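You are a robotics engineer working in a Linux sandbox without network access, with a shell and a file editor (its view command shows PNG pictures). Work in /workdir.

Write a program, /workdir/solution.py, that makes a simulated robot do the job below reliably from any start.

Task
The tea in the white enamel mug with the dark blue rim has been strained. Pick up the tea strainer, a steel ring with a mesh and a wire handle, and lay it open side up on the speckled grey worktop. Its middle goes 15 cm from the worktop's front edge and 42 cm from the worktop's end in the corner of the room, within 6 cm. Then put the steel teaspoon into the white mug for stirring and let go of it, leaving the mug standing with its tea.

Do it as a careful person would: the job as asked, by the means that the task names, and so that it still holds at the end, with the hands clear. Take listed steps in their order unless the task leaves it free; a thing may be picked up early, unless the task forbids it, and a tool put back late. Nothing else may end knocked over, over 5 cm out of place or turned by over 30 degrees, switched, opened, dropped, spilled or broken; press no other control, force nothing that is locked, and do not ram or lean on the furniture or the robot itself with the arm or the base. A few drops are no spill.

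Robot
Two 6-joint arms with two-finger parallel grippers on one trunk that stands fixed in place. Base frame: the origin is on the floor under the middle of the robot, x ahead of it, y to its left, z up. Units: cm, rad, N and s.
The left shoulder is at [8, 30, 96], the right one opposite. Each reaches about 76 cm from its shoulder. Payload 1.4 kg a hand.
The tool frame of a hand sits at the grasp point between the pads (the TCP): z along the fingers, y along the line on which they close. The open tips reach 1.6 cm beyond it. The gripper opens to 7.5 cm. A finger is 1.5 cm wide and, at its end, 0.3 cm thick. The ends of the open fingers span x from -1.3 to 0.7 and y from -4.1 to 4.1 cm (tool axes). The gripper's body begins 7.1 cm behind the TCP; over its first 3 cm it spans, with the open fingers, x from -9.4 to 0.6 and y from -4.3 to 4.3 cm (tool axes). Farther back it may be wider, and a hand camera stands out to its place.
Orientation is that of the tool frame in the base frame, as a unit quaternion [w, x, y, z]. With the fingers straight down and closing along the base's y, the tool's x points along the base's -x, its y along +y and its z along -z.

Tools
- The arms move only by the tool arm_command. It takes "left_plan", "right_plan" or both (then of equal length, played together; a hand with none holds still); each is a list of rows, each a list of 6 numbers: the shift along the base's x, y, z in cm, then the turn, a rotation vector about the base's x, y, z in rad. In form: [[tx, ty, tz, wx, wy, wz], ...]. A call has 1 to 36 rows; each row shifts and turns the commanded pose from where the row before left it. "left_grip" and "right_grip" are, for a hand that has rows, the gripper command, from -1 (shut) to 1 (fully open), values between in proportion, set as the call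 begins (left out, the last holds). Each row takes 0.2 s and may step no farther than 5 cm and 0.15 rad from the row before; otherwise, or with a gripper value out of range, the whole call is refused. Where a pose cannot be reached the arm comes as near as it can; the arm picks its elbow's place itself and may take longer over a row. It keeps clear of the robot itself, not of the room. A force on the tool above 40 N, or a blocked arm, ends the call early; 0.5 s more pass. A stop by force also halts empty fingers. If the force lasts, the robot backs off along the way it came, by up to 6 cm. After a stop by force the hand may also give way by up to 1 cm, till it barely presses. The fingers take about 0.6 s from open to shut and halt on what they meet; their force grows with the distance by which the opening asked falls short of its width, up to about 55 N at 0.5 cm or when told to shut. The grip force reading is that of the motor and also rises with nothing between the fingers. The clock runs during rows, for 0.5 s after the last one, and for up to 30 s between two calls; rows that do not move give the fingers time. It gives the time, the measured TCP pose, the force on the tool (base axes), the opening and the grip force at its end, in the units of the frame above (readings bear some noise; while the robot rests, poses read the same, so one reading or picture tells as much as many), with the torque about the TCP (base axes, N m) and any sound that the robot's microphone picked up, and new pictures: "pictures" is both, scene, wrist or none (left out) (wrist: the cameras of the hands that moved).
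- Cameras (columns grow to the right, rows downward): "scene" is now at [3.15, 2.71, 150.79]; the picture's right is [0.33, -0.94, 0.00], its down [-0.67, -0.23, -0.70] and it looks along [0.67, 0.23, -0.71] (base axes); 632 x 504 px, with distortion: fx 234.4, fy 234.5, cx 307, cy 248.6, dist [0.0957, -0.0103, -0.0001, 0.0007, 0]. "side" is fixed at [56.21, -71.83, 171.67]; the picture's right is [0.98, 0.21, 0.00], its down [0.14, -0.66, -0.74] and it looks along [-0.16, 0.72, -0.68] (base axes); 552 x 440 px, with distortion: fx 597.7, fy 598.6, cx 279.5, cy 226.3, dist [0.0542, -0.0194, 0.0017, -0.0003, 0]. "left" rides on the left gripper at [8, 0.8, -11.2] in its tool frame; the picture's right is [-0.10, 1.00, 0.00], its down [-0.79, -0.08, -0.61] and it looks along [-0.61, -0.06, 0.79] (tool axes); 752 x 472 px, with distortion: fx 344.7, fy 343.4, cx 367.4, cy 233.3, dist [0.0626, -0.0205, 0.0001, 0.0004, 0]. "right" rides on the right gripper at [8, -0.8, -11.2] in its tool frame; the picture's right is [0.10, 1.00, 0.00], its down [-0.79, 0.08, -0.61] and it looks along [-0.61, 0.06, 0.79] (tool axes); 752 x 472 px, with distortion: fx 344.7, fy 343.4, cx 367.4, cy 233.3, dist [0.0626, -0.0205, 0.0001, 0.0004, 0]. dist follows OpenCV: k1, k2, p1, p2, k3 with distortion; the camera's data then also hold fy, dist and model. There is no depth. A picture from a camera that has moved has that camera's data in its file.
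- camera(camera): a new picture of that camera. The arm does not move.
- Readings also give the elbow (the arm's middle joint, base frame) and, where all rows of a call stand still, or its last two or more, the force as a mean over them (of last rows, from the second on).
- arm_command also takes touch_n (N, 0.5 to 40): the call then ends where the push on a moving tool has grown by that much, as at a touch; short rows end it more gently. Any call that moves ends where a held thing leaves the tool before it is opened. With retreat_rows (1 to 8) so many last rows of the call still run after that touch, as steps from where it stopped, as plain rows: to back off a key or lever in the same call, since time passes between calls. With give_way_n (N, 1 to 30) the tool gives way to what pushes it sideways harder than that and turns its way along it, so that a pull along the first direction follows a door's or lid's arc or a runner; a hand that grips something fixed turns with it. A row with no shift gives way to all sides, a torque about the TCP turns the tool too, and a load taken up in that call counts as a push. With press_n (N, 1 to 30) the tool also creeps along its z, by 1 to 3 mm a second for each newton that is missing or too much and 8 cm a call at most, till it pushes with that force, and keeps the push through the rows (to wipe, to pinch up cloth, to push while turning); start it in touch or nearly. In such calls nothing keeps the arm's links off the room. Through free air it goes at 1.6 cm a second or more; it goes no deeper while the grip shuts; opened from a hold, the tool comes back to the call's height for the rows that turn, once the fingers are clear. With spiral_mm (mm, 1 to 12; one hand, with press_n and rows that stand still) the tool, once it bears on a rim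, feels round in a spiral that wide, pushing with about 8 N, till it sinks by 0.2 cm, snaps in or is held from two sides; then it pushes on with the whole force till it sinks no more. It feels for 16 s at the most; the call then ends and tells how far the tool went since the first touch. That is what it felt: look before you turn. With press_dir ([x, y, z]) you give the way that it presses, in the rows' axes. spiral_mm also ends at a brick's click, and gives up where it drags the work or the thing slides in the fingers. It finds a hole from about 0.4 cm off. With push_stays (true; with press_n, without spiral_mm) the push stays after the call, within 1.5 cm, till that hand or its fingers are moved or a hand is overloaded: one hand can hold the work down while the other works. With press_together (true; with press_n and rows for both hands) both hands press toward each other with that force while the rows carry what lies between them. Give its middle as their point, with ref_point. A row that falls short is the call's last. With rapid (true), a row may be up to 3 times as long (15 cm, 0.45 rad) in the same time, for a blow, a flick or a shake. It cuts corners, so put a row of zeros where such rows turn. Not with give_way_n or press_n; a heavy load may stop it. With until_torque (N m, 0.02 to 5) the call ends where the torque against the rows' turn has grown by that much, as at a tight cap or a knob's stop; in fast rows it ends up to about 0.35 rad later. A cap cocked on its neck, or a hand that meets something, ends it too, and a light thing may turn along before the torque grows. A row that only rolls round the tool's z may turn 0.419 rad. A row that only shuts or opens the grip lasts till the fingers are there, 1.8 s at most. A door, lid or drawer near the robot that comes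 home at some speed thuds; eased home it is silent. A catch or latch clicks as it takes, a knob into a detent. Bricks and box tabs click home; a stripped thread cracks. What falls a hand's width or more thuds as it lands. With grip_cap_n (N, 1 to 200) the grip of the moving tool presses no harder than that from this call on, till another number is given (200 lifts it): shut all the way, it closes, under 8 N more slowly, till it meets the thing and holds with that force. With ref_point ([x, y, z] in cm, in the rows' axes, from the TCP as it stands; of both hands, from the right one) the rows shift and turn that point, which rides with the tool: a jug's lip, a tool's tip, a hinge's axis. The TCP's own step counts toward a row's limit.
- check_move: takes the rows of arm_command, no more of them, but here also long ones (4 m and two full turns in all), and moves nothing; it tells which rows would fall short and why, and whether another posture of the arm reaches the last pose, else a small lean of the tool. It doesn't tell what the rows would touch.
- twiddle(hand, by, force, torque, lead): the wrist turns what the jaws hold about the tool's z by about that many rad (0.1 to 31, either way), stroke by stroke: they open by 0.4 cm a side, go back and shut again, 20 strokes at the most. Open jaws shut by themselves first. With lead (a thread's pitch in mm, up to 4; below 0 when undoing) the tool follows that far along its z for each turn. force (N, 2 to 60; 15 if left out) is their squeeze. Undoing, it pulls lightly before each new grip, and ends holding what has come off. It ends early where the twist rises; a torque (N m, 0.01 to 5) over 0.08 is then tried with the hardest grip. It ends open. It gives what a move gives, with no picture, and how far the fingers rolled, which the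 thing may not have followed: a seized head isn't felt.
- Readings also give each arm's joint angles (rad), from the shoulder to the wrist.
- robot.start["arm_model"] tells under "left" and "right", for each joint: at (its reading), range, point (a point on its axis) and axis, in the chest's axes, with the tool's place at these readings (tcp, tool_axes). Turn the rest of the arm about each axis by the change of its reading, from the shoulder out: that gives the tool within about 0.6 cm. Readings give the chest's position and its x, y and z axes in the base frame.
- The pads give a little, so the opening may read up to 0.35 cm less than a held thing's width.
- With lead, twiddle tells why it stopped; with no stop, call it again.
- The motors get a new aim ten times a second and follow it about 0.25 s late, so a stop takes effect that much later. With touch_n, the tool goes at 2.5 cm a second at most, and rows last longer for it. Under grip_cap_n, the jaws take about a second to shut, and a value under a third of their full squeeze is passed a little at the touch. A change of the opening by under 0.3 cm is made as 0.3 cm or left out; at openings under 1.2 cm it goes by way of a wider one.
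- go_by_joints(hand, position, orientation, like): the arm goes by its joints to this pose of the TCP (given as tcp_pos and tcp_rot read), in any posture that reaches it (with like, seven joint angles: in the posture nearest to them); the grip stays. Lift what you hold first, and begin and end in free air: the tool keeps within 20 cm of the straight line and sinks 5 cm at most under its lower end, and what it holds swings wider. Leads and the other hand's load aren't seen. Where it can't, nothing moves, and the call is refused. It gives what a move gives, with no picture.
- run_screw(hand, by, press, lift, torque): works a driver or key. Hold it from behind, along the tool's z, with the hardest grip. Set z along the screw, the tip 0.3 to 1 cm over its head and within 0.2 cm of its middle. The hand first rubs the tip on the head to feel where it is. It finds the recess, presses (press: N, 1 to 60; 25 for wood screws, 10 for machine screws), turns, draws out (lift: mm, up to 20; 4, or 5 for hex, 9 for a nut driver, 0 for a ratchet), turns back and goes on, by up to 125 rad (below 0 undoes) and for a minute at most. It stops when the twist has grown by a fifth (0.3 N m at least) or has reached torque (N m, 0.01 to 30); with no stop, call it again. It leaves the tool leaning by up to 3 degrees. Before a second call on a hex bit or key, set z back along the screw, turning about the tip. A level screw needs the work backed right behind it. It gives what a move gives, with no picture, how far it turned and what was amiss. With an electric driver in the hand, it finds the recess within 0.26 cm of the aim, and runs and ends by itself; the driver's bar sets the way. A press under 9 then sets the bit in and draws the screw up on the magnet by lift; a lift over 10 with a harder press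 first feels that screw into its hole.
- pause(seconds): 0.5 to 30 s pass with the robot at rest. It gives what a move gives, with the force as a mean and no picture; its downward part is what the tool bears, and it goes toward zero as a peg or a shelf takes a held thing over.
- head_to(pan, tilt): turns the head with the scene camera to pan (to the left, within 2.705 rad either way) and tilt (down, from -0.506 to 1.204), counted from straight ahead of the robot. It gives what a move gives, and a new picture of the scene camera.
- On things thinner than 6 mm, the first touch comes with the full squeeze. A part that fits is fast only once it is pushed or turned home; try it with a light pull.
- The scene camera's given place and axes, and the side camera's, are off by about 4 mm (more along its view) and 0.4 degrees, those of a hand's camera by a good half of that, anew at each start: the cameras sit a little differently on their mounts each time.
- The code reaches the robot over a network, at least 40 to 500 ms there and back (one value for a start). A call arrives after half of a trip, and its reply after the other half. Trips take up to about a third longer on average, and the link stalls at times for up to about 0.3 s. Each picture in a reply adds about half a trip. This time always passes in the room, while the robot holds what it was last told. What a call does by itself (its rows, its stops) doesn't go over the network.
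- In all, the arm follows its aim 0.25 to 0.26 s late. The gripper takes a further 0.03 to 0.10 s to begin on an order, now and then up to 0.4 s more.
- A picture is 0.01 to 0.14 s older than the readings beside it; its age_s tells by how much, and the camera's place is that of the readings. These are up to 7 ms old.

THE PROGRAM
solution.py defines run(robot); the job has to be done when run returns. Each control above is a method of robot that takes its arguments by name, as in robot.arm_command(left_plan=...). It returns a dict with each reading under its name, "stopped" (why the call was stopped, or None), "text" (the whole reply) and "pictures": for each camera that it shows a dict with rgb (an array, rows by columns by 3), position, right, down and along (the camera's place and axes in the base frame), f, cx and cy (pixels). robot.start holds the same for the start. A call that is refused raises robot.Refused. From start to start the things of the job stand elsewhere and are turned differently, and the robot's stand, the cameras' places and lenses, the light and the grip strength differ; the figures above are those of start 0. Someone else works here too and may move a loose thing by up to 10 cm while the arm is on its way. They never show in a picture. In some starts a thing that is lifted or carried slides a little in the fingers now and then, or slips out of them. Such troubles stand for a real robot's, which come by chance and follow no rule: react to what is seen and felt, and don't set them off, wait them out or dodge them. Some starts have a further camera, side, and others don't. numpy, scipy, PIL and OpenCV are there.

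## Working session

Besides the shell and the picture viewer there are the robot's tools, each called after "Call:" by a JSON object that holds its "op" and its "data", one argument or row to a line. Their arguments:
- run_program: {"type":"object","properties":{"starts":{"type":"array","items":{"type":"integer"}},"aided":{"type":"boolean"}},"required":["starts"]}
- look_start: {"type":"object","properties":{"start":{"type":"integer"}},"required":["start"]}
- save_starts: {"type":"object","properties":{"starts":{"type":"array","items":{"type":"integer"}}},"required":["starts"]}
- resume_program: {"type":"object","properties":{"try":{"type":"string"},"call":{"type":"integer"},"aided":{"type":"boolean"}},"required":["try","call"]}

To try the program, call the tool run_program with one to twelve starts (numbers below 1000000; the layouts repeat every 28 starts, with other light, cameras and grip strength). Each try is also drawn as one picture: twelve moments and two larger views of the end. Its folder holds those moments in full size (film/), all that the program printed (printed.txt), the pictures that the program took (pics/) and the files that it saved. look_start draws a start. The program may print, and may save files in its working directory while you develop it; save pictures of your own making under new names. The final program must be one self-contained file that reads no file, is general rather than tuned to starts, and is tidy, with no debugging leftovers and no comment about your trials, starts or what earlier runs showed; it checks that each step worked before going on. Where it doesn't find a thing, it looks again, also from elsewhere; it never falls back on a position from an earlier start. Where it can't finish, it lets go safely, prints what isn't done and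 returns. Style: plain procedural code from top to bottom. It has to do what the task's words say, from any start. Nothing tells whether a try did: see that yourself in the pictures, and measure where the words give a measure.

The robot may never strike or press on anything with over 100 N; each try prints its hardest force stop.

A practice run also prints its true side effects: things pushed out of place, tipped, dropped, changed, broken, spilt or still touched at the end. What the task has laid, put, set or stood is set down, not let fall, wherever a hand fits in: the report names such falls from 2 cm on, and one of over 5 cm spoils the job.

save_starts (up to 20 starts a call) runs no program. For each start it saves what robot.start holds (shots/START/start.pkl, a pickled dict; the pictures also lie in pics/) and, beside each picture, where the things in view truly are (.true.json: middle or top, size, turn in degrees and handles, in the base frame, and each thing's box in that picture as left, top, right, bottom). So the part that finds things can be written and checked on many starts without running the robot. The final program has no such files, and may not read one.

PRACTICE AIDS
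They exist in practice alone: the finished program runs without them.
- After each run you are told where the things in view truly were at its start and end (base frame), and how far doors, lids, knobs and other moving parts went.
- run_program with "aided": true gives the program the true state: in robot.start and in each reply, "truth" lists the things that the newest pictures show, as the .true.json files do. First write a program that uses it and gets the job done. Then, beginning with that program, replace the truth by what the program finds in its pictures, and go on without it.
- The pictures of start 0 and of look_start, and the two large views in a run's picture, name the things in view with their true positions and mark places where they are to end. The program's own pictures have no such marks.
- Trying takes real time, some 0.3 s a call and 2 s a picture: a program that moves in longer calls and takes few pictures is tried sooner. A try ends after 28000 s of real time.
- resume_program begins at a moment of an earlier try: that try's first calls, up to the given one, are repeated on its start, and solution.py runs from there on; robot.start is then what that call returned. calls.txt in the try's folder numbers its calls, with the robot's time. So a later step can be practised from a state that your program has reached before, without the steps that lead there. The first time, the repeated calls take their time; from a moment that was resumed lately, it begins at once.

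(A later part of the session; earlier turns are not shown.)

Call:
{"op": "resume_program", "data": {
  "try": "031_start126",
  "call": 27
}}

```text
start 126: the program crashed; ended at 58 s after 0 calls; force stops 0; side effects: none; picture: runs/035_start126/film.png
truly, at the start (base frame, cm): tea strainer middle [58.1, 5.8, 100.7], turned -90.0 degrees; store unit worktop top [83.4, -8.0, 91.0], turned -90.0 degrees; teaspoon middle [58.9, -16.2, 91.7], turned 142.0 degrees; enamel mug middle [58.4, 4.0, 95.0], turned -80.0 degrees; mug middle [64.4, 34.7, 95.7], turned -90.0 degrees; folded cleaning cloth middle [68.0, -30.0, 91.3], its own corners [[59.9, -21.8, 91.1], [59.8, -22.5, 91.3], [60.3, -22.4, 91.4], [60.6, -22.1, 91.6]], 26% lying open; marker pen middle [65.0, -50.0, 91.9], turned -20.0 degrees; top store unit drawer middle [77.2, 35.7, 77.9], slid to 0.0 (shut 0.0, open 47.5); kettle switch middle [80.3, 38.3, 94.8], turned to 0.0 degrees (shut 0.0, open 14.0); batch card middle [66.0, -65.0, 91.0], its own corners [[61.8, -58.9, 91.0], [62.7, -71.6, 91.0], [70.2, -71.1, 91.0], [69.3, -58.4, 91.0]], 100% lying open; labelled sachet middle [83.0, -27.0, 91.4]; left store unit cupboard drawer middle [77.2, -10.4, 77.9], slid to 0.0 (shut 0.0, open 47.5); labelled sachet middle [83.0, -40.0, 91.4]
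truly, at the end (base frame, cm): tea strainer middle [64.1, 19.9, 93.4], turned -3.0 degrees; store unit worktop top [83.4, -8.0, 91.0], turned -90.0 degrees; teaspoon middle [58.9, -16.2, 91.7], turned 142.0 degrees; enamel mug middle [58.4, 4.0, 95.0], turned -80.0 degrees; mug middle [64.4, 34.7, 95.7], turned -90.0 degrees; kettle switch middle [80.3, 38.3, 94.8], turned to 0.0 degrees (shut 0.0, open 14.0); top store unit drawer middle [77.2, 35.7, 77.9], slid to 0.0 (shut 0.0, open 47.5); kettle middle [90.0, 40.7, 102.4], turned -90.0 degrees; teapot middle [97.0, 15.0, 96.9], turned -70.0 degrees; left store unit cupboard drawer middle [77.2, -10.4, 77.9], slid to 0.0 (shut 0.0, open 47.5); second store unit drawer middle [77.2, 35.7, 63.5], slid to 0.0 (shut 0.0, open 47.5); kettle base middle [90.0, 43.8, 92.1], turned -90.0 degrees; teapot lid middle [97.1, 14.7, 103.9], turned -70.0 degrees; kettle lid middle [90.1, 43.5, 112.5], turned to -0.0 degrees (shut 0.0, open 82.0)
truly, parts that move: top store unit drawer slides from 0 (shut) to 475 (open) mm: 0 at the start, 0 to 0 on the way, 0 at the end; kettle switch turns from 0 (shut) to 14 (open) degrees: 0 at the start, 0 to 0 on the way, 0 at the end; left store unit cupboard drawer slides from 0 (shut) to 475 (open) mm: 0 at the start, 0 to 0 on the way, 0 at the end; second store unit drawer slides from 0 (shut) to 475 (open) mm: 0 at the start, 0 to 0 on the way, 0 at the end; kettle lid turns from 0 (shut) to 82 (open) degrees: -0 at the start, -0 to -0 on the way, -0 at the end
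Traceback (most recent call last):
  File "solution.py", line 1457, in run
    robot.start["arm_model"]={"left": {"at": [0.00506, 0.466, 0.0, 1.62822, 1.04929, 1.57481, -0.00611], "range": [[-2.58309, 3.01942], [-1.53589, 2.05949], [0.0, 0.0], [0.03491, 3.05433], [-1.53589, 1.53589], [0.03491, 3.10669], [-2.05949, 2.05949]], "point": [[6.0, 30.0, -4.09], [8.0, 29.99, 0.0], [8.0, 29.99, 0.0], [19.86, 29.93, 23.58], [44.08, 29.8, 16.53], [48.02, 29.79, 9.13], [44.06, 29.82, 5.6]], "axis": [[0.0, 0.0, -1.0], [0.0051, 1.0, 0.0], [0.0, 0.0, 0.0], [0.0051, 1.0, 0.0], [0.0051, 1.0, 0.0], [1.0, -0.0051, -0.002], [0.002, -0.0041, 1.0]], "slides": [false, false, false, false, false, false, false], "tcp": [39.63, 29.92, -7.49], "tool_axes": [[-0.9999, 0.0111, 0.002], [0.0111, 0.9999, 0.0041], [-0.002, 0.0041, -1.0]]}, "right": {"at": [-0.00419, 0.46775, 0.0, 1.63014, 1.04982, 1.56521, -0.00349], "range": [[-2.58309, 3.01942], [-1.53589, 2.05949], [0.0, 0.0], [0.03491, 3.05433], [-1.53589, 1.53589], [0.03491, 3.10669], [-2.05949, 2.05949]], "point": [[6.0, -30.0, -4.09], [8.0, -30.01, 0.0], [8.0, -30.01, 0.0], [19.9, -30.06, 23.56], [44.1, -30.16, 16.43], [48.0, -30.18, 9.0], [44.03, -30.14, 5.5]], "axis": [[0.0, 0.0, 1.0], [0.0043, 1.0, 0.0], [0.0, 0.0, 0.0], [0.0043, 1.0, 0.0], [0.0043, 1.0, 0.0], [-1.0, 0.0043, 0.006], [-0.006, 0.0057, -1.0]], "slides": [false, false, false, false, false, false, false], "tcp": [39.55, -30.07, -7.57], "tool_axes": [[-1.0, 0.0008, 0.006], [0.0008, 1.0, 0.0056], [-0.006, 0.0057, -1.0]]}}
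                                                                                                                                                                                                                                                                                                                                                                                                                                                                                                                                                                                            ^^^^^
NameError: name 'false' is not defined. Did you mean: 'False'?
```

```bash
cd /workdir && cp final_v2.py solution.py; md5sum solution.py
```

```text
d26635c6acf501f062914d1ff14b02c6  solution.py
```

```bash
cd /workdir && sed -i 's/false/False/g' dev/shim.py && cat final_v2.py dev/shim.py > solution.py
```

```text
(no output)
```

Call:
{"op": "resume_program", "data": {
  "try": "031_start126",
  "call": 27
}}

```text
start 126: the program ran to its end; ended at 408 s after 167 calls; force stops 0; side effects: none; picture: runs/036_start126/film.png
truly, at the start (base frame, cm): tea strainer middle [58.1, 5.8, 100.7], turned -90.0 degrees; store unit worktop top [83.4, -8.0, 91.0], turned -90.0 degrees; teaspoon middle [58.9, -16.2, 91.7], turned 142.0 degrees; enamel mug middle [58.4, 4.0, 95.0], turned -80.0 degrees; mug middle [64.4, 34.7, 95.7], turned -90.0 degrees; folded cleaning cloth middle [68.0, -30.0, 91.3], its own corners [[59.9, -21.8, 91.1], [59.8, -22.5, 91.3], [60.3, -22.4, 91.4], [60.6, -22.1, 91.6]], 26% lying open; marker pen middle [65.0, -50.0, 91.9], turned -20.0 degrees; top store unit drawer middle [77.2, 35.7, 77.9], slid to 0.0 (shut 0.0, open 47.5); kettle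 switch middle [80.3, 38.3, 94.8], turned to 0.0 degrees (shut 0.0, open 14.0); batch card middle [66.0, -65.0, 91.0], its own corners [[61.8, -58.9, 91.0], [62.7, -71.6, 91.0], [70.2, -71.1, 91.0], [69.3, -58.4, 91.0]], 100% lying open; labelled sachet middle [83.0, -27.0, 91.4]; left store unit cupboard drawer middle [77.2, -10.4, 77.9], slid to 0.0 (shut 0.0, open 47.5); labelled sachet middle [83.0, -40.0, 91.4]
truly, at the end (base frame, cm): tea strainer middle [67.5, 19.4, 93.4], turned -1.0 degrees; store unit worktop top [83.4, -8.0, 91.0], turned -90.0 degrees; teaspoon middle [60.4, 5.9, 97.1], turned -160.0 degrees; enamel mug middle [58.3, 4.1, 95.0], turned -80.0 degrees
truly, parts that move: top store unit drawer slides from 0 (shut) to 475 (open) mm: 0 at the start, 0 to 0 on the way, 0 at the end; kettle switch turns from 0 (shut) to 14 (open) degrees: 0 at the start, 0 to 0 on the way, 0 at the end; left store unit cupboard drawer slides from 0 (shut) to 475 (open) mm: 0 at the start, 0 to 0 on the way, 0 at the end; second store unit drawer slides from 0 (shut) to 475 (open) mm: 0 at the start, 0 to 0 on the way, 0 at the end; kettle lid turns from 0 (shut) to 82 (open) degrees: -0 at the start, -0 to -0 on the way, -0 at the end; right store unit cupboard drawer slides from 0 (shut) to 475 (open) mm: 0 at the start, 0 to 0 on the way, 0 at the end
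Setback: stopped in row 6 (right hand): the held thing left the tool; the commanded pose is now the measured one
Setback: the spoon isn't where it was expected
```

```bash
cd /workdir && cp final_v2.py solution.py; md5sum solution.py
```

```text
d26635c6acf501f062914d1ff14b02c6  solution.py
```

Call:
{"op": "run_program", "data": {
  "starts": [137,138,139,140,145,152,153,154,157,158,159,164]
}}

```text
start 137: the program ran to its end; ended at 384 s after 159 calls; force stops 0; side effects: none; picture: runs/037_start137/film.png
truly, at the start (base frame, cm): tea strainer middle [49.7, 3.7, 100.7], turned -90.0 degrees; store unit worktop top [68.4, -3.0, 91.0], turned -90.0 degrees; teaspoon middle [54.6, -8.1, 91.7], turned -178.0 degrees; enamel mug middle [50.0, 1.9, 95.0], turned -80.0 degrees; folded cleaning cloth middle [53.0, -25.0, 91.3], its own corners [[44.9, -16.8, 91.1], [44.8, -17.5, 91.3], [45.3, -17.4, 91.4], [45.6, -17.1, 91.6]], 26% lying open; marker pen middle [50.0, -45.0, 91.9], turned -20.0 degrees; mug middle [56.1, 32.6, 95.7], turned -90.0 degrees; top store unit drawer middle [62.2, 40.7, 77.9], slid to 0.0 (shut 0.0, open 47.5); batch card middle [51.0, -60.0, 91.0], its own corners [[46.8, -53.9, 91.0], [47.7, -66.6, 91.0], [55.2, -66.1, 91.0], [54.3, -53.4, 91.0]], 100% lying open; kettle switch middle [65.3, 43.3, 94.8], turned to 0.0 degrees (shut 0.0, open 14.0); labelled sachet middle [68.0, -35.0, 91.4]; right store unit cupboard drawer middle [62.2, -49.1, 77.9], slid to 0.0 (shut 0.0, open 47.5); labelled sachet middle [68.0, -22.0, 91.4]; left store unit cupboard drawer middle [62.2, -5.4, 77.9], slid to 0.0 (shut 0.0, open 47.5); second store unit drawer middle [62.2, 40.7, 63.5], slid to 0.0 (shut 0.0, open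 47.5)
truly, at the end (base frame, cm): tea strainer middle [52.6, 24.3, 93.4], turned -40.0 degrees; store unit worktop top [68.4, -3.0, 91.0], turned -90.0 degrees; teaspoon middle [52.6, 3.3, 97.2], turned -174.0 degrees; enamel mug middle [50.3, 2.0, 95.0], turned -80.0 degrees; marker pen middle [50.0, -45.0, 91.9], turned -20.0 degrees; mug middle [56.1, 32.6, 95.7], turned -90.0 degrees; batch card middle [51.0, -60.0, 91.0], its own corners [[46.8, -53.9, 91.0], [47.7, -66.6, 91.0], [55.2, -66.1, 91.0], [54.3, -53.4, 91.0]], 100% lying open; folded cleaning cloth middle [53.0, -25.0, 91.3], its own corners [[44.9, -16.8, 91.1], [44.8, -17.5, 91.3], [45.3, -17.4, 91.4], [45.6, -17.1, 91.6]], 26% lying open
truly, parts that move: top store unit drawer slides from 0 (shut) to 475 (open) mm: 0 at the start, 0 to 0 on the way, 0 at the end; kettle switch turns from 0 (shut) to 14 (open) degrees: 0 at the start, 0 to 0 on the way, 0 at the end; right store unit cupboard drawer slides from 0 (shut) to 475 (open) mm: 0 at the start, 0 to 0 on the way, 0 at the end; left store unit cupboard drawer slides from 0 (shut) to 475 (open) mm: 0 at the start, 0 to 0 on the way, 0 at the end; second store unit drawer slides from 0 (shut) to 475 (open) mm: 0 at the start, 0 to 0 on the way, 0 at the end; kettle lid turns from 0 (shut) to 82 (open) degrees: -0 at the start, -0 to -0 on the way, -0 at the end
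Setback: the spoon isn't where it was expected
Setback: stopped in row 6 (right hand): the held thing left the tool; the commanded pose is now the measured one
Setback: stopped in row 4 (right hand): the held thing left the tool; the commanded pose is now the measured one

start 138: the program ran to its end; ended at 413 s after 161 calls; force stops 0; side effects: none; picture: runs/037_start138/film.png
truly, at the start (base frame, cm): tea strainer middle [49.7, -1.5, 100.7], turned -90.0 degrees; store unit worktop top [68.4, -8.0, 91.0], turned -90.0 degrees; teaspoon middle [63.9, -8.5, 91.7], turned 137.0 degrees; enamel mug middle [50.0, -3.3, 95.0], turned -80.0 degrees; folded cleaning cloth middle [53.0, -30.0, 91.3], its own corners [[44.9, -21.8, 91.1], [44.8, -22.5, 91.3], [45.3, -22.4, 91.4], [45.6, -22.1, 91.6]], 26% lying open; mug middle [56.1, 27.4, 95.7], turned -90.0 degrees; marker pen middle [50.0, -50.0, 91.9], turned -20.0 degrees; top store unit drawer middle [62.2, 35.7, 77.9], slid to 0.0 (shut 0.0, open 47.5); kettle switch middle [65.3, 38.3, 94.8], turned to 0.0 degrees (shut 0.0, open 14.0); labelled sachet middle [68.0, -27.0, 91.4]; left store unit cupboard drawer middle [62.2, -10.4, 77.9], slid to 0.0 (shut 0.0, open 47.5); labelled sachet middle [68.0, -40.0, 91.4]; second store unit drawer middle [62.2, 35.7, 63.5], slid to 0.0 (shut 0.0, open 47.5); right store unit cupboard drawer middle [62.2, -54.1, 77.9], slid to 0.0 (shut 0.0, open 47.5)
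truly, at the end (base frame, cm): tea strainer middle [53.1, 20.0, 93.4], turned -42.0 degrees; store unit worktop top [68.4, -8.0, 91.0], turned -90.0 degrees; teaspoon middle [50.3, -3.3, 96.7], turned 137.0 degrees; enamel mug middle [50.0, -3.3, 95.0], turned -80.0 degrees; marker pen middle [50.0, -50.0, 91.9], turned -20.0 degrees; folded cleaning cloth middle [53.0, -30.0, 91.3], its own corners [[44.9, -21.8, 91.1], [44.8, -22.5, 91.3], [45.3, -22.4, 91.4], [45.6, -22.1, 91.6]], 26% lying open; mug middle [56.1, 27.4, 95.7], turned -90.0 degrees; batch card middle [51.0, -65.0, 91.0], its own corners [[46.8, -58.9, 91.0], [47.7, -71.6, 91.0], [55.2, -71.1, 91.0], [54.3, -58.4, 91.0]], 100% lying open
truly, parts that move: top store unit drawer slides from 0 (shut) to 475 (open) mm: 0 at the start, 0 to 0 on the way, 0 at the end; kettle switch turns from 0 (shut) to 14 (open) degrees: 0 at the start, 0 to 0 on the way, 0 at the end; left store unit cupboard drawer slides from 0 (shut) to 475 (open) mm: 0 at the start, 0 to 0 on the way, 0 at the end; second store unit drawer slides from 0 (shut) to 475 (open) mm: 0 at the start, 0 to 0 on the way, 0 at the end; right store unit cupboard drawer slides from 0 (shut) to 475 (open) mm: 0 at the start, 0 to 0 on the way, 0 at the end; kettle lid turns from 0 (shut) to 82 (open) degrees: -0 at the start, -0 to -0 on the way, -0 at the end
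Setback: stopped in row 5 (left hand): the held thing left the tool; the commanded pose is now the measured one

start 139: the program ran to its end; ended at 186 s after 72 calls; force stops 0; side effects: none; picture: runs/037_start139/film.png
truly, at the start (base frame, cm): tea strainer middle [49.7, 10.7, 100.7], turned -90.0 degrees; store unit worktop top [68.4, -8.0, 91.0], turned -90.0 degrees; teaspoon middle [58.8, -8.6, 91.7], turned -4.0 degrees; enamel mug middle [50.0, 8.9, 95.0], turned -80.0 degrees; folded cleaning cloth middle [53.0, -30.0, 91.3], its own corners [[44.9, -21.8, 91.1], [44.8, -22.5, 91.3], [45.3, -22.4, 91.4], [45.6, -22.1, 91.6]], 26% lying open; marker pen middle [50.0, -50.0, 91.9], turned -20.0 degrees; mug middle [56.1, 39.6, 95.7], turned -90.0 degrees; top store unit drawer middle [62.2, 35.7, 77.9], slid to 0.0 (shut 0.0, open 47.5); kettle switch middle [65.3, 38.3, 94.8], turned to 0.0 degrees (shut 0.0, open 14.0); labelled sachet middle [68.0, -27.0, 91.4]; left store unit cupboard drawer middle [62.2, -10.4, 77.9], slid to 0.0 (shut 0.0, open 47.5); labelled sachet middle [68.0, -40.0, 91.4]; batch card middle [51.0, -65.0, 91.0], its own corners [[46.8, -58.9, 91.0], [47.7, -71.6, 91.0], [55.2, -71.1, 91.0], [54.3, -58.4, 91.0]], 100% lying open; second store unit drawer middle [62.2, 35.7, 63.5], slid to 0.0 (shut 0.0, open 47.5); right store unit cupboard drawer middle [62.2, -54.1, 77.9], slid to 0.0 (shut 0.0, open 47.5)
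truly, at the end (base frame, cm): tea strainer middle [53.4, 19.6, 93.4], turned -15.0 degrees; store unit worktop top [68.4, -8.0, 91.0], turned -90.0 degrees; teaspoon middle [46.8, 10.3, 97.6], turned 15.0 degrees; enamel mug middle [50.0, 8.9, 95.0], turned -80.0 degrees; marker pen middle [50.0, -50.0, 91.9], turned -20.0 degrees; mug middle [56.1, 39.6, 95.7], turned -90.0 degrees; folded cleaning cloth middle [53.0, -30.0, 91.3], its own corners [[44.9, -21.8, 91.1], [44.8, -22.5, 91.3], [45.3, -22.4, 91.4], [45.6, -22.1, 91.6]], 26% lying open; batch card middle [51.0, -65.0, 91.0], its own corners [[46.8, -58.9, 91.0], [47.7, -71.6, 91.0], [55.2, -71.1, 91.0], [54.3, -58.4, 91.0]], 100% lying open
truly, parts that move: top store unit drawer slides from 0 (shut) to 475 (open) mm: 0 at the start, 0 to 0 on the way, 0 at the end; kettle switch turns from 0 (shut) to 14 (open) degrees: 0 at the start, 0 to 0 on the way, 0 at the end; left store unit cupboard drawer slides from 0 (shut) to 475 (open) mm: 0 at the start, 0 to 0 on the way, 0 at the end; second store unit drawer slides from 0 (shut) to 475 (open) mm: 0 at the start, 0 to 0 on the way, 0 at the end; right store unit cupboard drawer slides from 0 (shut) to 475 (open) mm: 0 at the start, 0 to 0 on the way, 0 at the end; kettle lid turns from 0 (shut) to 82 (open) degrees: -0 at the start, -0 to -0 on the way, -0 at the end

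start 140: the program ran to its end; ended at 192 s after 85 calls; force stops 0; side effects: none; picture: runs/037_start140/film.png
truly, at the start (base frame, cm): tea strainer middle [44.7, 0.1, 100.7], turned -90.0 degrees; store unit worktop top [63.4, -8.0, 91.0], turned -90.0 degrees; teaspoon middle [58.8, -13.9, 91.7], turned -7.0 degrees; enamel mug middle [45.0, -1.7, 95.0], turned -80.0 degrees; mug middle [51.1, 29.0, 95.7], turned -90.0 degrees; marker pen middle [45.0, -50.0, 91.9], turned -20.0 degrees; folded cleaning cloth middle [48.0, -30.0, 91.3], its own corners [[39.9, -21.8, 91.1], [39.8, -22.5, 91.3], [40.3, -22.4, 91.4], [40.6, -22.1, 91.6]], 26% lying open; batch card middle [46.0, -65.0, 91.0], its own corners [[41.8, -58.9, 91.0], [42.7, -71.6, 91.0], [50.2, -71.1, 91.0], [49.3, -58.4, 91.0]], 100% lying open; kettle switch middle [60.3, 38.3, 94.8], turned to 0.0 degrees (shut 0.0, open 14.0); top store unit drawer middle [57.2, 35.7, 77.9], slid to 0.0 (shut 0.0, open 47.5); kettle middle [70.0, 40.7, 102.4], turned -90.0 degrees; labelled sachet middle [63.0, -40.0, 91.4]; kettle lid middle [70.1, 43.5, 112.5], turned to -0.0 degrees (shut 0.0, open 82.0); right store unit cupboard drawer middle [57.2, -54.1, 77.9], slid to 0.0 (shut 0.0, open 47.5); kettle base middle [70.0, 43.8, 92.1], turned -90.0 degrees
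truly, at the end (base frame, cm): tea strainer middle [49.3, 18.6, 93.4], turned -31.0 degrees; store unit worktop top [63.4, -8.0, 91.0], turned -90.0 degrees; teaspoon middle [43.5, 1.0, 96.7], turned -36.0 degrees; enamel mug middle [45.0, -1.7, 95.0], turned -80.0 degrees; marker pen middle [45.0, -50.0, 91.9], turned -20.0 degrees; folded cleaning cloth middle [48.0, -30.0, 91.3], its own corners [[39.9, -21.8, 91.1], [39.8, -22.5, 91.3], [40.3, -22.4, 91.4], [40.6, -22.1, 91.6]], 26% lying open; mug middle [51.1, 29.0, 95.7], turned -90.0 degrees; batch card middle [46.0, -65.0, 91.0], its own corners [[41.8, -58.9, 91.0], [42.7, -71.6, 91.0], [50.2, -71.1, 91.0], [49.3, -58.4, 91.0]], 100% lying open; kettle switch middle [60.3, 38.3, 94.8], turned to 0.0 degrees (shut 0.0, open 14.0); labelled sachet middle [63.0, -40.0, 91.4]; top store unit drawer middle [57.2, 35.7, 77.9], slid to 0.0 (shut 0.0, open 47.5)
truly, parts that move: kettle switch turns from 0 (shut) to 14 (open) degrees: 0 at the start, 0 to 0 on the way, 0 at the end; top store unit drawer slides from 0 (shut) to 475 (open) mm: 0 at the start, 0 to 0 on the way, 0 at the end; kettle lid turns from 0 (shut) to 82 (open) degrees: -0 at the start, -0 to -0 on the way, -0 at the end; right store unit cupboard drawer slides from 0 (shut) to 475 (open) mm: 0 at the start, 0 to 0 on the way, 0 at the end; left store unit cupboard drawer slides from 0 (shut) to 475 (open) mm: 0 at the start, 0 to 0 on the way, 0 at the end; second store unit drawer slides from 0 (shut) to 475 (open) mm: 0 at the start, 0 to 0 on the way, 0 at the end
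Setback: the spoon isn't where it was expected

start 145: the program ran to its end; ended at 181 s after 71 calls; force stops 0; side effects: none; picture: runs/037_start145/film.png
truly, at the start (base frame, cm): tea strainer middle [49.7, 2.4, 100.7], turned -90.0 degrees; store unit worktop top [68.4, -3.0, 91.0], turned -90.0 degrees; teaspoon middle [55.7, -12.9, 91.7], turned -163.0 degrees; enamel mug middle [50.0, 0.6, 95.0], turned -80.0 degrees; folded cleaning cloth middle [53.0, -25.0, 91.3], its own corners [[44.9, -16.8, 91.1], [44.8, -17.5, 91.3], [45.3, -17.4, 91.4], [45.6, -17.1, 91.6]], 26% lying open; marker pen middle [50.0, -45.0, 91.9], turned -20.0 degrees; mug middle [56.1, 31.3, 95.7], turned -90.0 degrees; top store unit drawer middle [62.2, 40.7, 77.9], slid to 0.0 (shut 0.0, open 47.5); batch card middle [51.0, -60.0, 91.0], its own corners [[46.8, -53.9, 91.0], [47.7, -66.6, 91.0], [55.2, -66.1, 91.0], [54.3, -53.4, 91.0]], 100% lying open; kettle switch middle [65.3, 43.3, 94.8], turned to 0.0 degrees (shut 0.0, open 14.0); labelled sachet middle [68.0, -35.0, 91.4]; labelled sachet middle [68.0, -22.0, 91.4]; right store unit cupboard drawer middle [62.2, -49.1, 77.9], slid to 0.0 (shut 0.0, open 47.5); left store unit cupboard drawer middle [62.2, -5.4, 77.9], slid to 0.0 (shut 0.0, open 47.5); second store unit drawer middle [62.2, 40.7, 63.5], slid to 0.0 (shut 0.0, open 47.5)
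truly, at the end (base frame, cm): tea strainer middle [51.8, 22.4, 93.4], turned -47.0 degrees; store unit worktop top [68.4, -3.0, 91.0], turned -90.0 degrees; teaspoon middle [51.0, 1.4, 96.7], turned 172.0 degrees; enamel mug middle [50.0, 0.6, 95.0], turned -80.0 degrees; marker pen middle [50.0, -45.0, 91.9], turned -20.0 degrees; mug middle [56.1, 31.3, 95.7], turned -90.0 degrees; batch card middle [51.0, -60.0, 91.0], its own corners [[46.8, -53.9, 91.0], [47.7, -66.6, 91.0], [55.2, -66.1, 91.0], [54.3, -53.4, 91.0]], 100% lying open; folded cleaning cloth middle [53.0, -25.0, 91.3], its own corners [[44.9, -16.8, 91.1], [44.8, -17.5, 91.3], [45.3, -17.4, 91.4], [45.6, -17.1, 91.6]], 26% lying open
truly, parts that move: top store unit drawer slides from 0 (shut) to 475 (open) mm: 0 at the start, 0 to 0 on the way, 0 at the end; kettle switch turns from 0 (shut) to 14 (open) degrees: 0 at the start, 0 to 0 on the way, 0 at the end; right store unit cupboard drawer slides from 0 (shut) to 475 (open) mm: 0 at the start, 0 to 0 on the way, 0 at the end; left store unit cupboard drawer slides from 0 (shut) to 475 (open) mm: 0 at the start, 0 to 0 on the way, 0 at the end; second store unit drawer slides from 0 (shut) to 475 (open) mm: 0 at the start, 0 to 0 on the way, 0 at the end; kettle lid turns from 0 (shut) to 82 (open) degrees: -0 at the start, -0 to -0 on the way, -0 at the end

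start 152: the program ran to its end; ended at 180 s after 90 calls; force stops 0; side effects: none; picture: runs/037_start152/film.png
truly, at the start (base frame, cm): tea strainer middle [49.7, -2.5, 100.7], turned -90.0 degrees; store unit worktop top [68.4, -8.0, 91.0], turned -90.0 degrees; teaspoon middle [64.1, -11.5, 91.7], turned 48.0 degrees; enamel mug middle [50.0, -4.3, 95.0], turned -80.0 degrees; folded cleaning cloth middle [53.0, -30.0, 91.3], its own corners [[44.9, -21.8, 91.1], [44.8, -22.5, 91.3], [45.3, -22.4, 91.4], [45.6, -22.1, 91.6]], 26% lying open; mug middle [56.1, 26.5, 95.7], turned -90.0 degrees; marker pen middle [50.0, -50.0, 91.9], turned -20.0 degrees; top store unit drawer middle [62.2, 35.7, 77.9], slid to 0.0 (shut 0.0, open 47.5); kettle switch middle [65.3, 38.3, 94.8], turned to 0.0 degrees (shut 0.0, open 14.0); labelled sachet middle [68.0, -27.0, 91.4]; labelled sachet middle [68.0, -40.0, 91.4]; left store unit cupboard drawer middle [62.2, -10.4, 77.9], slid to 0.0 (shut 0.0, open 47.5); second store unit drawer middle [62.2, 35.7, 63.5], slid to 0.0 (shut 0.0, open 47.5); right store unit cupboard drawer middle [62.2, -54.1, 77.9], slid to 0.0 (shut 0.0, open 47.5)
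truly, at the end (base frame, cm): tea strainer middle [52.1, 18.2, 93.4], turned -50.0 degrees; store unit worktop top [68.4, -8.0, 91.0], turned -90.0 degrees; teaspoon middle [50.1, -4.2, 96.6], turned 77.0 degrees; enamel mug middle [50.0, -4.3, 95.0], turned -80.0 degrees; marker pen middle [50.0, -50.0, 91.9], turned -20.0 degrees; folded cleaning cloth middle [53.0, -30.0, 91.3], its own corners [[44.9, -21.8, 91.1], [44.8, -22.5, 91.3], [45.3, -22.4, 91.4], [45.6, -22.1, 91.6]], 26% lying open; mug middle [56.1, 26.5, 95.7], turned -90.0 degrees; batch card middle [51.0, -65.0, 91.0], its own corners [[46.8, -58.9, 91.0], [47.7, -71.6, 91.0], [55.2, -71.1, 91.0], [54.3, -58.4, 91.0]], 100% lying open
truly, parts that move: top store unit drawer slides from 0 (shut) to 475 (open) mm: 0 at the start, 0 to 0 on the way, 0 at the end; kettle switch turns from 0 (shut) to 14 (open) degrees: 0 at the start, 0 to 0 on the way, 0 at the end; left store unit cupboard drawer slides from 0 (shut) to 475 (open) mm: 0 at the start, 0 to 0 on the way, 0 at the end; second store unit drawer slides from 0 (shut) to 475 (open) mm: 0 at the start, 0 to 0 on the way, 0 at the end; right store unit cupboard drawer slides from 0 (shut) to 475 (open) mm: 0 at the start, 0 to 0 on the way, 0 at the end; kettle lid turns from 0 (shut) to 82 (open) degrees: -0 at the start, -0 to -0 on the way, -0 at the end

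start 153: the program ran to its end; ended at 154 s after 69 calls; force stops 0; side effects: none; picture: runs/037_start153/film.png
truly, at the start (base frame, cm): tea strainer middle [44.7, -1.9, 100.7], turned -90.0 degrees; store unit worktop top [63.4, -8.0, 91.0], turned -90.0 degrees; teaspoon middle [49.6, -19.6, 91.7], turned -177.0 degrees; enamel mug middle [45.0, -3.7, 95.0], turned -80.0 degrees; mug middle [51.1, 27.0, 95.7], turned -90.0 degrees; marker pen middle [45.0, -50.0, 91.9], turned -20.0 degrees; folded cleaning cloth middle [48.0, -30.0, 91.3], its own corners [[39.9, -21.8, 91.1], [39.8, -22.5, 91.3], [40.3, -22.4, 91.4], [40.6, -22.1, 91.6]], 26% lying open; batch card middle [46.0, -65.0, 91.0], its own corners [[41.8, -58.9, 91.0], [42.7, -71.6, 91.0], [50.2, -71.1, 91.0], [49.3, -58.4, 91.0]], 100% lying open; kettle switch middle [60.3, 38.3, 94.8], turned to 0.0 degrees (shut 0.0, open 14.0); top store unit drawer middle [57.2, 35.7, 77.9], slid to 0.0 (shut 0.0, open 47.5); kettle middle [70.0, 40.7, 102.4], turned -90.0 degrees; labelled sachet middle [63.0, -40.0, 91.4]; kettle lid middle [70.1, 43.5, 112.5], turned to -0.0 degrees (shut 0.0, open 82.0); right store unit cupboard drawer middle [57.2, -54.1, 77.9], slid to 0.0 (shut 0.0, open 47.5); kettle base middle [70.0, 43.8, 92.1], turned -90.0 degrees; labelled sachet middle [63.0, -27.0, 91.4]
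truly, at the end (base frame, cm): tea strainer middle [48.0, 18.4, 93.4], turned -32.0 degrees; store unit worktop top [63.4, -8.0, 91.0], turned -90.0 degrees; teaspoon middle [47.2, -3.0, 97.3], turned 163.0 degrees; enamel mug middle [45.0, -3.7, 95.0], turned -80.0 degrees; marker pen middle [45.0, -50.0, 91.9], turned -20.0 degrees; folded cleaning cloth middle [48.0, -30.0, 91.3], its own corners [[39.9, -21.8, 91.1], [39.8, -22.5, 91.3], [40.3, -22.4, 91.4], [40.6, -22.1, 91.6]], 26% lying open; mug middle [51.1, 27.0, 95.7], turned -90.0 degrees; batch card middle [46.0, -65.0, 91.0], its own corners [[41.8, -58.9, 91.0], [42.7, -71.6, 91.0], [50.2, -71.1, 91.0], [49.3, -58.4, 91.0]], 100% lying open; kettle switch middle [60.3, 38.3, 94.8], turned to 0.0 degrees (shut 0.0, open 14.0); labelled sachet middle [63.0, -40.0, 91.4]
truly, parts that move: kettle switch turns from 0 (shut) to 14 (open) degrees: 0 at the start, 0 to 0 on the way, 0 at the end; top store unit drawer slides from 0 (shut) to 475 (open) mm: 0 at the start, 0 to 0 on the way, 0 at the end; kettle lid turns from 0 (shut) to 82 (open) degrees: -0 at the start, -0 to -0 on the way, -0 at the end; right store unit cupboard drawer slides from 0 (shut) to 475 (open) mm: 0 at the start, 0 to 0 on the way, 0 at the end; left store unit cupboard drawer slides from 0 (shut) to 475 (open) mm: 0 at the start, 0 to 0 on the way, 0 at the end; second store unit drawer slides from 0 (shut) to 475 (open) mm: 0 at the start, 0 to 0 on the way, 0 at the end

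start 154: the program ran to its end; ended at 338 s after 125 calls; force stops 0; side effects: none; picture: runs/037_start154/film.png
truly, at the start (base frame, cm): tea strainer middle [58.1, 5.8, 100.7], turned -90.0 degrees; store unit worktop top [83.4, -8.0, 91.0], turned -90.0 degrees; teaspoon middle [58.9, -16.2, 91.7], turned 142.0 degrees; enamel mug middle [58.4, 4.0, 95.0], turned -80.0 degrees; mug middle [64.4, 34.7, 95.7], turned -90.0 degrees; folded cleaning cloth middle [68.0, -30.0, 91.3], its own corners [[59.9, -21.8, 91.1], [59.8, -22.5, 91.3], [60.3, -22.4, 91.4], [60.6, -22.1, 91.6]], 26% lying open; marker pen middle [65.0, -50.0, 91.9], turned -20.0 degrees; top store unit drawer middle [77.2, 35.7, 77.9], slid to 0.0 (shut 0.0, open 47.5); kettle switch middle [80.3, 38.3, 94.8], turned to 0.0 degrees (shut 0.0, open 14.0); batch card middle [66.0, -65.0, 91.0], its own corners [[61.8, -58.9, 91.0], [62.7, -71.6, 91.0], [70.2, -71.1, 91.0], [69.3, -58.4, 91.0]], 100% lying open; labelled sachet middle [83.0, -27.0, 91.4]; left store unit cupboard drawer middle [77.2, -10.4, 77.9], slid to 0.0 (shut 0.0, open 47.5); labelled sachet middle [83.0, -40.0, 91.4]
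truly, at the end (base frame, cm): tea strainer middle [69.4, 19.6, 93.4], turned 1.0 degrees; store unit worktop top [83.4, -8.0, 91.0], turned -90.0 degrees; teaspoon middle [59.7, 6.2, 96.8], turned -141.0 degrees; enamel mug middle [58.3, 4.0, 95.0], turned -80.0 degrees; mug middle [64.4, 34.7, 95.7], turned -90.0 degrees
truly, parts that move: top store unit drawer slides from 0 (shut) to 475 (open) mm: 0 at the start, 0 to 0 on the way, 0 at the end; kettle switch turns from 0 (shut) to 14 (open) degrees: 0 at the start, 0 to 0 on the way, 0 at the end; left store unit cupboard drawer slides from 0 (shut) to 475 (open) mm: 0 at the start, 0 to 0 on the way, 0 at the end; kettle lid turns from 0 (shut) to 82 (open) degrees: -0 at the start, -0 to -0 on the way, -0 at the end; second store unit drawer slides from 0 (shut) to 475 (open) mm: 0 at the start, 0 to 0 on the way, 0 at the end; right store unit cupboard drawer slides from 0 (shut) to 475 (open) mm: 0 at the start, 0 to 0 on the way, 0 at the end
Setback: stopped in row 6 (right hand): the held thing left the tool; the commanded pose is now the measured one
Setback: stopped in row 5 (right hand): the held thing left the tool; the commanded pose is now the measured one

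start 157: the program ran to its end; ended at 668 s after 271 calls; force stops 0; side effects: none; picture: runs/037_start157/film.png
truly, at the start (base frame, cm): tea strainer middle [64.7, 2.1, 100.7], turned -90.0 degrees; store unit worktop top [83.4, -8.0, 91.0], turned -90.0 degrees; teaspoon middle [62.6, -11.2, 91.7], turned -172.0 degrees; enamel mug middle [65.0, 0.3, 95.0], turned -80.0 degrees; folded cleaning cloth middle [68.0, -30.0, 91.3], its own corners [[59.9, -21.8, 91.1], [59.8, -22.5, 91.3], [60.3, -22.4, 91.4], [60.6, -22.1, 91.6]], 26% lying open; mug middle [71.1, 31.1, 95.7], turned -90.0 degrees; marker pen middle [65.0, -50.0, 91.9], turned -20.0 degrees; top store unit drawer middle [77.2, 35.7, 77.9], slid to 0.0 (shut 0.0, open 47.5); kettle switch middle [80.3, 38.3, 94.8], turned to 0.0 degrees (shut 0.0, open 14.0); labelled sachet middle [83.0, -27.0, 91.4]; left store unit cupboard drawer middle [77.2, -10.4, 77.9], slid to 0.0 (shut 0.0, open 47.5); batch card middle [66.0, -65.0, 91.0], its own corners [[61.8, -58.9, 91.0], [62.7, -71.6, 91.0], [70.2, -71.1, 91.0], [69.3, -58.4, 91.0]], 100% lying open; labelled sachet middle [83.0, -40.0, 91.4]
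truly, at the end (base frame, cm): tea strainer middle [66.7, 20.2, 93.4], turned -57.0 degrees; store unit worktop top [83.4, -8.0, 91.0], turned -90.0 degrees; teaspoon middle [63.3, 2.0, 96.4], turned -10.0 degrees; enamel mug middle [65.0, 0.3, 95.0], turned -80.0 degrees
truly, parts that move: top store unit drawer slides from 0 (shut) to 475 (open) mm: 0 at the start, 0 to 0 on the way, 0 at the end; kettle switch turns from 0 (shut) to 14 (open) degrees: 0 at the start, 0 to 0 on the way, 0 at the end; left store unit cupboard drawer slides from 0 (shut) to 475 (open) mm: 0 at the start, 0 to 0 on the way, 0 at the end; kettle lid turns from 0 (shut) to 82 (open) degrees: -0 at the start, -0 to -0 on the way, -0 at the end; second store unit drawer slides from 0 (shut) to 475 (open) mm: 0 at the start, 0 to 0 on the way, 0 at the end
Setback: stopped in row 1 (left hand): the held thing left the tool; the commanded pose is now the measured one
Setback: stopped in row 3 (right hand): the held thing left the tool; the commanded pose is now the measured one
Setback: stopped in row 4 (left hand): the held thing left the tool; the commanded pose is now the measured one
Setback: the spoon doesn't show in the mug
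Setback: the spoon doesn't show in any picture

start 158: the program ran to its end; ended at 179 s after 87 calls; force stops 0; side effects: none; picture: runs/037_start158/film.png
truly, at the start (base frame, cm): tea strainer middle [49.7, 1.3, 100.7], turned -90.0 degrees; store unit worktop top [68.4, -3.0, 91.0], turned -90.0 degrees; teaspoon middle [47.6, -14.0, 91.7], turned -10.0 degrees; enamel mug middle [50.0, -0.5, 95.0], turned -80.0 degrees; folded cleaning cloth middle [53.0, -25.0, 91.3], its own corners [[44.9, -16.8, 91.1], [44.8, -17.5, 91.3], [45.3, -17.4, 91.4], [45.6, -17.1, 91.6]], 26% lying open; marker pen middle [50.0, -45.0, 91.9], turned -20.0 degrees; mug middle [56.1, 30.2, 95.7], turned -90.0 degrees; top store unit drawer middle [62.2, 40.7, 77.9], slid to 0.0 (shut 0.0, open 47.5); batch card middle [51.0, -60.0, 91.0], its own corners [[46.8, -53.9, 91.0], [47.7, -66.6, 91.0], [55.2, -66.1, 91.0], [54.3, -53.4, 91.0]], 100% lying open; labelled sachet middle [68.0, -35.0, 91.4]; kettle switch middle [65.3, 43.3, 94.8], turned to 0.0 degrees (shut 0.0, open 14.0); right store unit cupboard drawer middle [62.2, -49.1, 77.9], slid to 0.0 (shut 0.0, open 47.5); labelled sachet middle [68.0, -22.0, 91.4]; left store unit cupboard drawer middle [62.2, -5.4, 77.9], slid to 0.0 (shut 0.0, open 47.5); second store unit drawer middle [62.2, 40.7, 63.5], slid to 0.0 (shut 0.0, open 47.5)
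truly, at the end (base frame, cm): tea strainer middle [52.7, 23.2, 93.4], turned -46.0 degrees; store unit worktop top [68.4, -3.0, 91.0], turned -90.0 degrees; teaspoon middle [46.9, 1.6, 97.8], turned -30.0 degrees; enamel mug middle [50.0, -0.5, 95.0], turned -80.0 degrees; marker pen middle [50.0, -45.0, 91.9], turned -20.0 degrees; batch card middle [51.0, -60.0, 91.0], its own corners [[46.8, -53.9, 91.0], [47.7, -66.6, 91.0], [55.2, -66.1, 91.0], [54.3, -53.4, 91.0]], 100% lying open; mug middle [56.1, 30.2, 95.7], turned -90.0 degrees; folded cleaning cloth middle [53.0, -25.0, 91.3], its own corners [[44.9, -16.8, 91.1], [44.8, -17.5, 91.3], [45.3, -17.4, 91.4], [45.6, -17.1, 91.6]], 26% lying open
truly, parts that move: top store unit drawer slides from 0 (shut) to 475 (open) mm: 0 at the start, 0 to 0 on the way, 0 at the end; kettle switch turns from 0 (shut) to 14 (open) degrees: 0 at the start, 0 to 0 on the way, 0 at the end; right store unit cupboard drawer slides from 0 (shut) to 475 (open) mm: 0 at the start, 0 to 0 on the way, 0 at the end; left store unit cupboard drawer slides from 0 (shut) to 475 (open) mm: 0 at the start, 0 to 0 on the way, 0 at the end; second store unit drawer slides from 0 (shut) to 475 (open) mm: 0 at the start, 0 to 0 on the way, 0 at the end; kettle lid turns from 0 (shut) to 82 (open) degrees: -0 at the start, -0 to -0 on the way, -0 at the end

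start 159: the program ran to its end; ended at 157 s after 67 calls; force stops 0; side effects: none; picture: runs/037_start159/film.png
truly, at the start (base frame, cm): tea strainer middle [49.7, 1.6, 100.7], turned -90.0 degrees; store unit worktop top [68.4, -3.0, 91.0], turned -90.0 degrees; teaspoon middle [62.3, -6.3, 91.7], turned 55.0 degrees; enamel mug middle [50.0, -0.2, 95.0], turned -80.0 degrees; folded cleaning cloth middle [53.0, -25.0, 91.3], its own corners [[44.9, -16.8, 91.1], [44.8, -17.5, 91.3], [45.3, -17.4, 91.4], [45.6, -17.1, 91.6]], 26% lying open; marker pen middle [50.0, -45.0, 91.9], turned -20.0 degrees; mug middle [56.1, 30.5, 95.7], turned -90.0 degrees; top store unit drawer middle [62.2, 40.7, 77.9], slid to 0.0 (shut 0.0, open 47.5); batch card middle [51.0, -60.0, 91.0], its own corners [[46.8, -53.9, 91.0], [47.7, -66.6, 91.0], [55.2, -66.1, 91.0], [54.3, -53.4, 91.0]], 100% lying open; labelled sachet middle [68.0, -35.0, 91.4]; kettle switch middle [65.3, 43.3, 94.8], turned to 0.0 degrees (shut 0.0, open 14.0); right store unit cupboard drawer middle [62.2, -49.1, 77.9], slid to 0.0 (shut 0.0, open 47.5); labelled sachet middle [68.0, -22.0, 91.4]; left store unit cupboard drawer middle [62.2, -5.4, 77.9], slid to 0.0 (shut 0.0, open 47.5); second store unit drawer middle [62.2, 40.7, 63.5], slid to 0.0 (shut 0.0, open 47.5)
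truly, at the end (base frame, cm): tea strainer middle [52.0, 23.8, 93.4], turned -47.0 degrees; store unit worktop top [68.4, -3.0, 91.0], turned -90.0 degrees; teaspoon middle [50.7, -1.4, 97.4], turned 109.0 degrees; enamel mug middle [50.0, -0.2, 95.0], turned -80.0 degrees; marker pen middle [50.0, -45.0, 91.9], turned -20.0 degrees; batch card middle [51.0, -60.0, 91.0], its own corners [[46.8, -53.9, 91.0], [47.7, -66.6, 91.0], [55.2, -66.1, 91.0], [54.3, -53.4, 91.0]], 100% lying open; mug middle [56.1, 30.5, 95.7], turned -90.0 degrees; folded cleaning cloth middle [53.0, -25.0, 91.3], its own corners [[44.9, -16.8, 91.1], [44.8, -17.5, 91.3], [45.3, -17.4, 91.4], [45.6, -17.1, 91.6]], 26% lying open
truly, parts that move: top store unit drawer slides from 0 (shut) to 475 (open) mm: 0 at the start, 0 to 0 on the way, 0 at the end; kettle switch turns from 0 (shut) to 14 (open) degrees: 0 at the start, 0 to 0 on the way, 0 at the end; right store unit cupboard drawer slides from 0 (shut) to 475 (open) mm: 0 at the start, 0 to 0 on the way, 0 at the end; left store unit cupboard drawer slides from 0 (shut) to 475 (open) mm: 0 at the start, 0 to 0 on the way, 0 at the end; second store unit drawer slides from 0 (shut) to 475 (open) mm: 0 at the start, 0 to 0 on the way, 0 at the end; kettle lid turns from 0 (shut) to 82 (open) degrees: -0 at the start, -0 to -0 on the way, -0 at the end

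start 164: the program ran to its end; ended at 181 s after 90 calls; force stops 0; side effects: none; picture: runs/037_start164/film.png
truly, at the start (base frame, cm): tea strainer middle [58.7, 5.8, 100.7], turned -90.0 degrees; store unit worktop top [83.4, -8.0, 91.0], turned -90.0 degrees; teaspoon middle [61.4, -14.1, 91.7], turned 180.0 degrees; enamel mug middle [59.0, 4.0, 95.0], turned -80.0 degrees; mug middle [65.0, 34.7, 95.7], turned -90.0 degrees; folded cleaning cloth middle [68.0, -30.0, 91.3], its own corners [[59.9, -21.8, 91.1], [59.8, -22.5, 91.3], [60.3, -22.4, 91.4], [60.6, -22.1, 91.6]], 26% lying open; marker pen middle [65.0, -50.0, 91.9], turned -20.0 degrees; top store unit drawer middle [77.2, 35.7, 77.9], slid to 0.0 (shut 0.0, open 47.5); kettle switch middle [80.3, 38.3, 94.8], turned to 0.0 degrees (shut 0.0, open 14.0); labelled sachet middle [83.0, -27.0, 91.4]; batch card middle [66.0, -65.0, 91.0], its own corners [[61.8, -58.9, 91.0], [62.7, -71.6, 91.0], [70.2, -71.1, 91.0], [69.3, -58.4, 91.0]], 100% lying open; left store unit cupboard drawer middle [77.2, -10.4, 77.9], slid to 0.0 (shut 0.0, open 47.5); labelled sachet middle [83.0, -40.0, 91.4]
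truly, at the end (base frame, cm): tea strainer middle [67.5, 18.8, 93.4], turned -3.0 degrees; store unit worktop top [83.4, -8.0, 91.0], turned -90.0 degrees; teaspoon middle [60.7, 5.6, 96.9], turned -159.0 degrees; enamel mug middle [59.0, 4.0, 95.0], turned -80.0 degrees
truly, parts that move: top store unit drawer slides from 0 (shut) to 475 (open) mm: 0 at the start, 0 to 0 on the way, 0 at the end; kettle switch turns from 0 (shut) to 14 (open) degrees: 0 at the start, 0 to 0 on the way, 0 at the end; left store unit cupboard drawer slides from 0 (shut) to 475 (open) mm: 0 at the start, 0 to 0 on the way, 0 at the end; kettle lid turns from 0 (shut) to 82 (open) degrees: -0 at the start, -0 to -0 on the way, -0 at the end; second store unit drawer slides from 0 (shut) to 475 (open) mm: 0 at the start, 0 to 0 on the way, 0 at the end; right store unit cupboard drawer slides from 0 (shut) to 475 (open) mm: 0 at the start, 0 to 0 on the way, 0 at the end
```

```bash
cd /workdir && md5sum solution.py && wc -l solution.py && python3 -c "import ast;ast.parse(open('solution.py').read());print('ok')" && grep -nE "open\(|pickle|truth|imwrite|\.save\(|np\.load|json" solution.py | head; ls runs | tail -14; for s in 137 138 154 157; do echo == $s; ls runs/037_start$s; cat runs/037_start$s/printed.txt | head -40; done
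```

```text
d26635c6acf501f062914d1ff14b02c6  solution.py
1453 solution.py
ok
035_start126
036_start126
037_start137
037_start138
037_start139
037_start140
037_start145
037_start152
037_start153
037_start154
037_start157
037_start158
037_start159
037_start164
== 137
calls.txt
film
film.png
pics
printed.txt
solution.py
Setback: the spoon isn't where it was expected
Setback: stopped in row 6 (right hand): the held thing left the tool; the commanded pose is now the measured one
Setback: stopped in row 4 (right hand): the held thing left the tool; the commanded pose is now the measured one
== 138
calls.txt
film
film.png
pics
printed.txt
solution.py
Setback: stopped in row 5 (left hand): the held thing left the tool; the commanded pose is now the measured one
== 154
calls.txt
film
film.png
pics
printed.txt
solution.py
Setback: stopped in row 6 (right hand): the held thing left the tool; the commanded pose is now the measured one
Setback: stopped in row 5 (right hand): the held thing left the tool; the commanded pose is now the measured one
== 157
calls.txt
film
film.png
pics
printed.txt
solution.py
Setback: stopped in row 1 (left hand): the held thing left the tool; the commanded pose is now the measured one
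Setback: stopped in row 3 (right hand): the held thing left the tool; the commanded pose is now the measured one
Setback: stopped in row 4 (left hand): the held thing left the tool; the commanded pose is now the measured one
Setback: the spoon doesn't show in the mug
Setback: the spoon doesn't show in any picture
```

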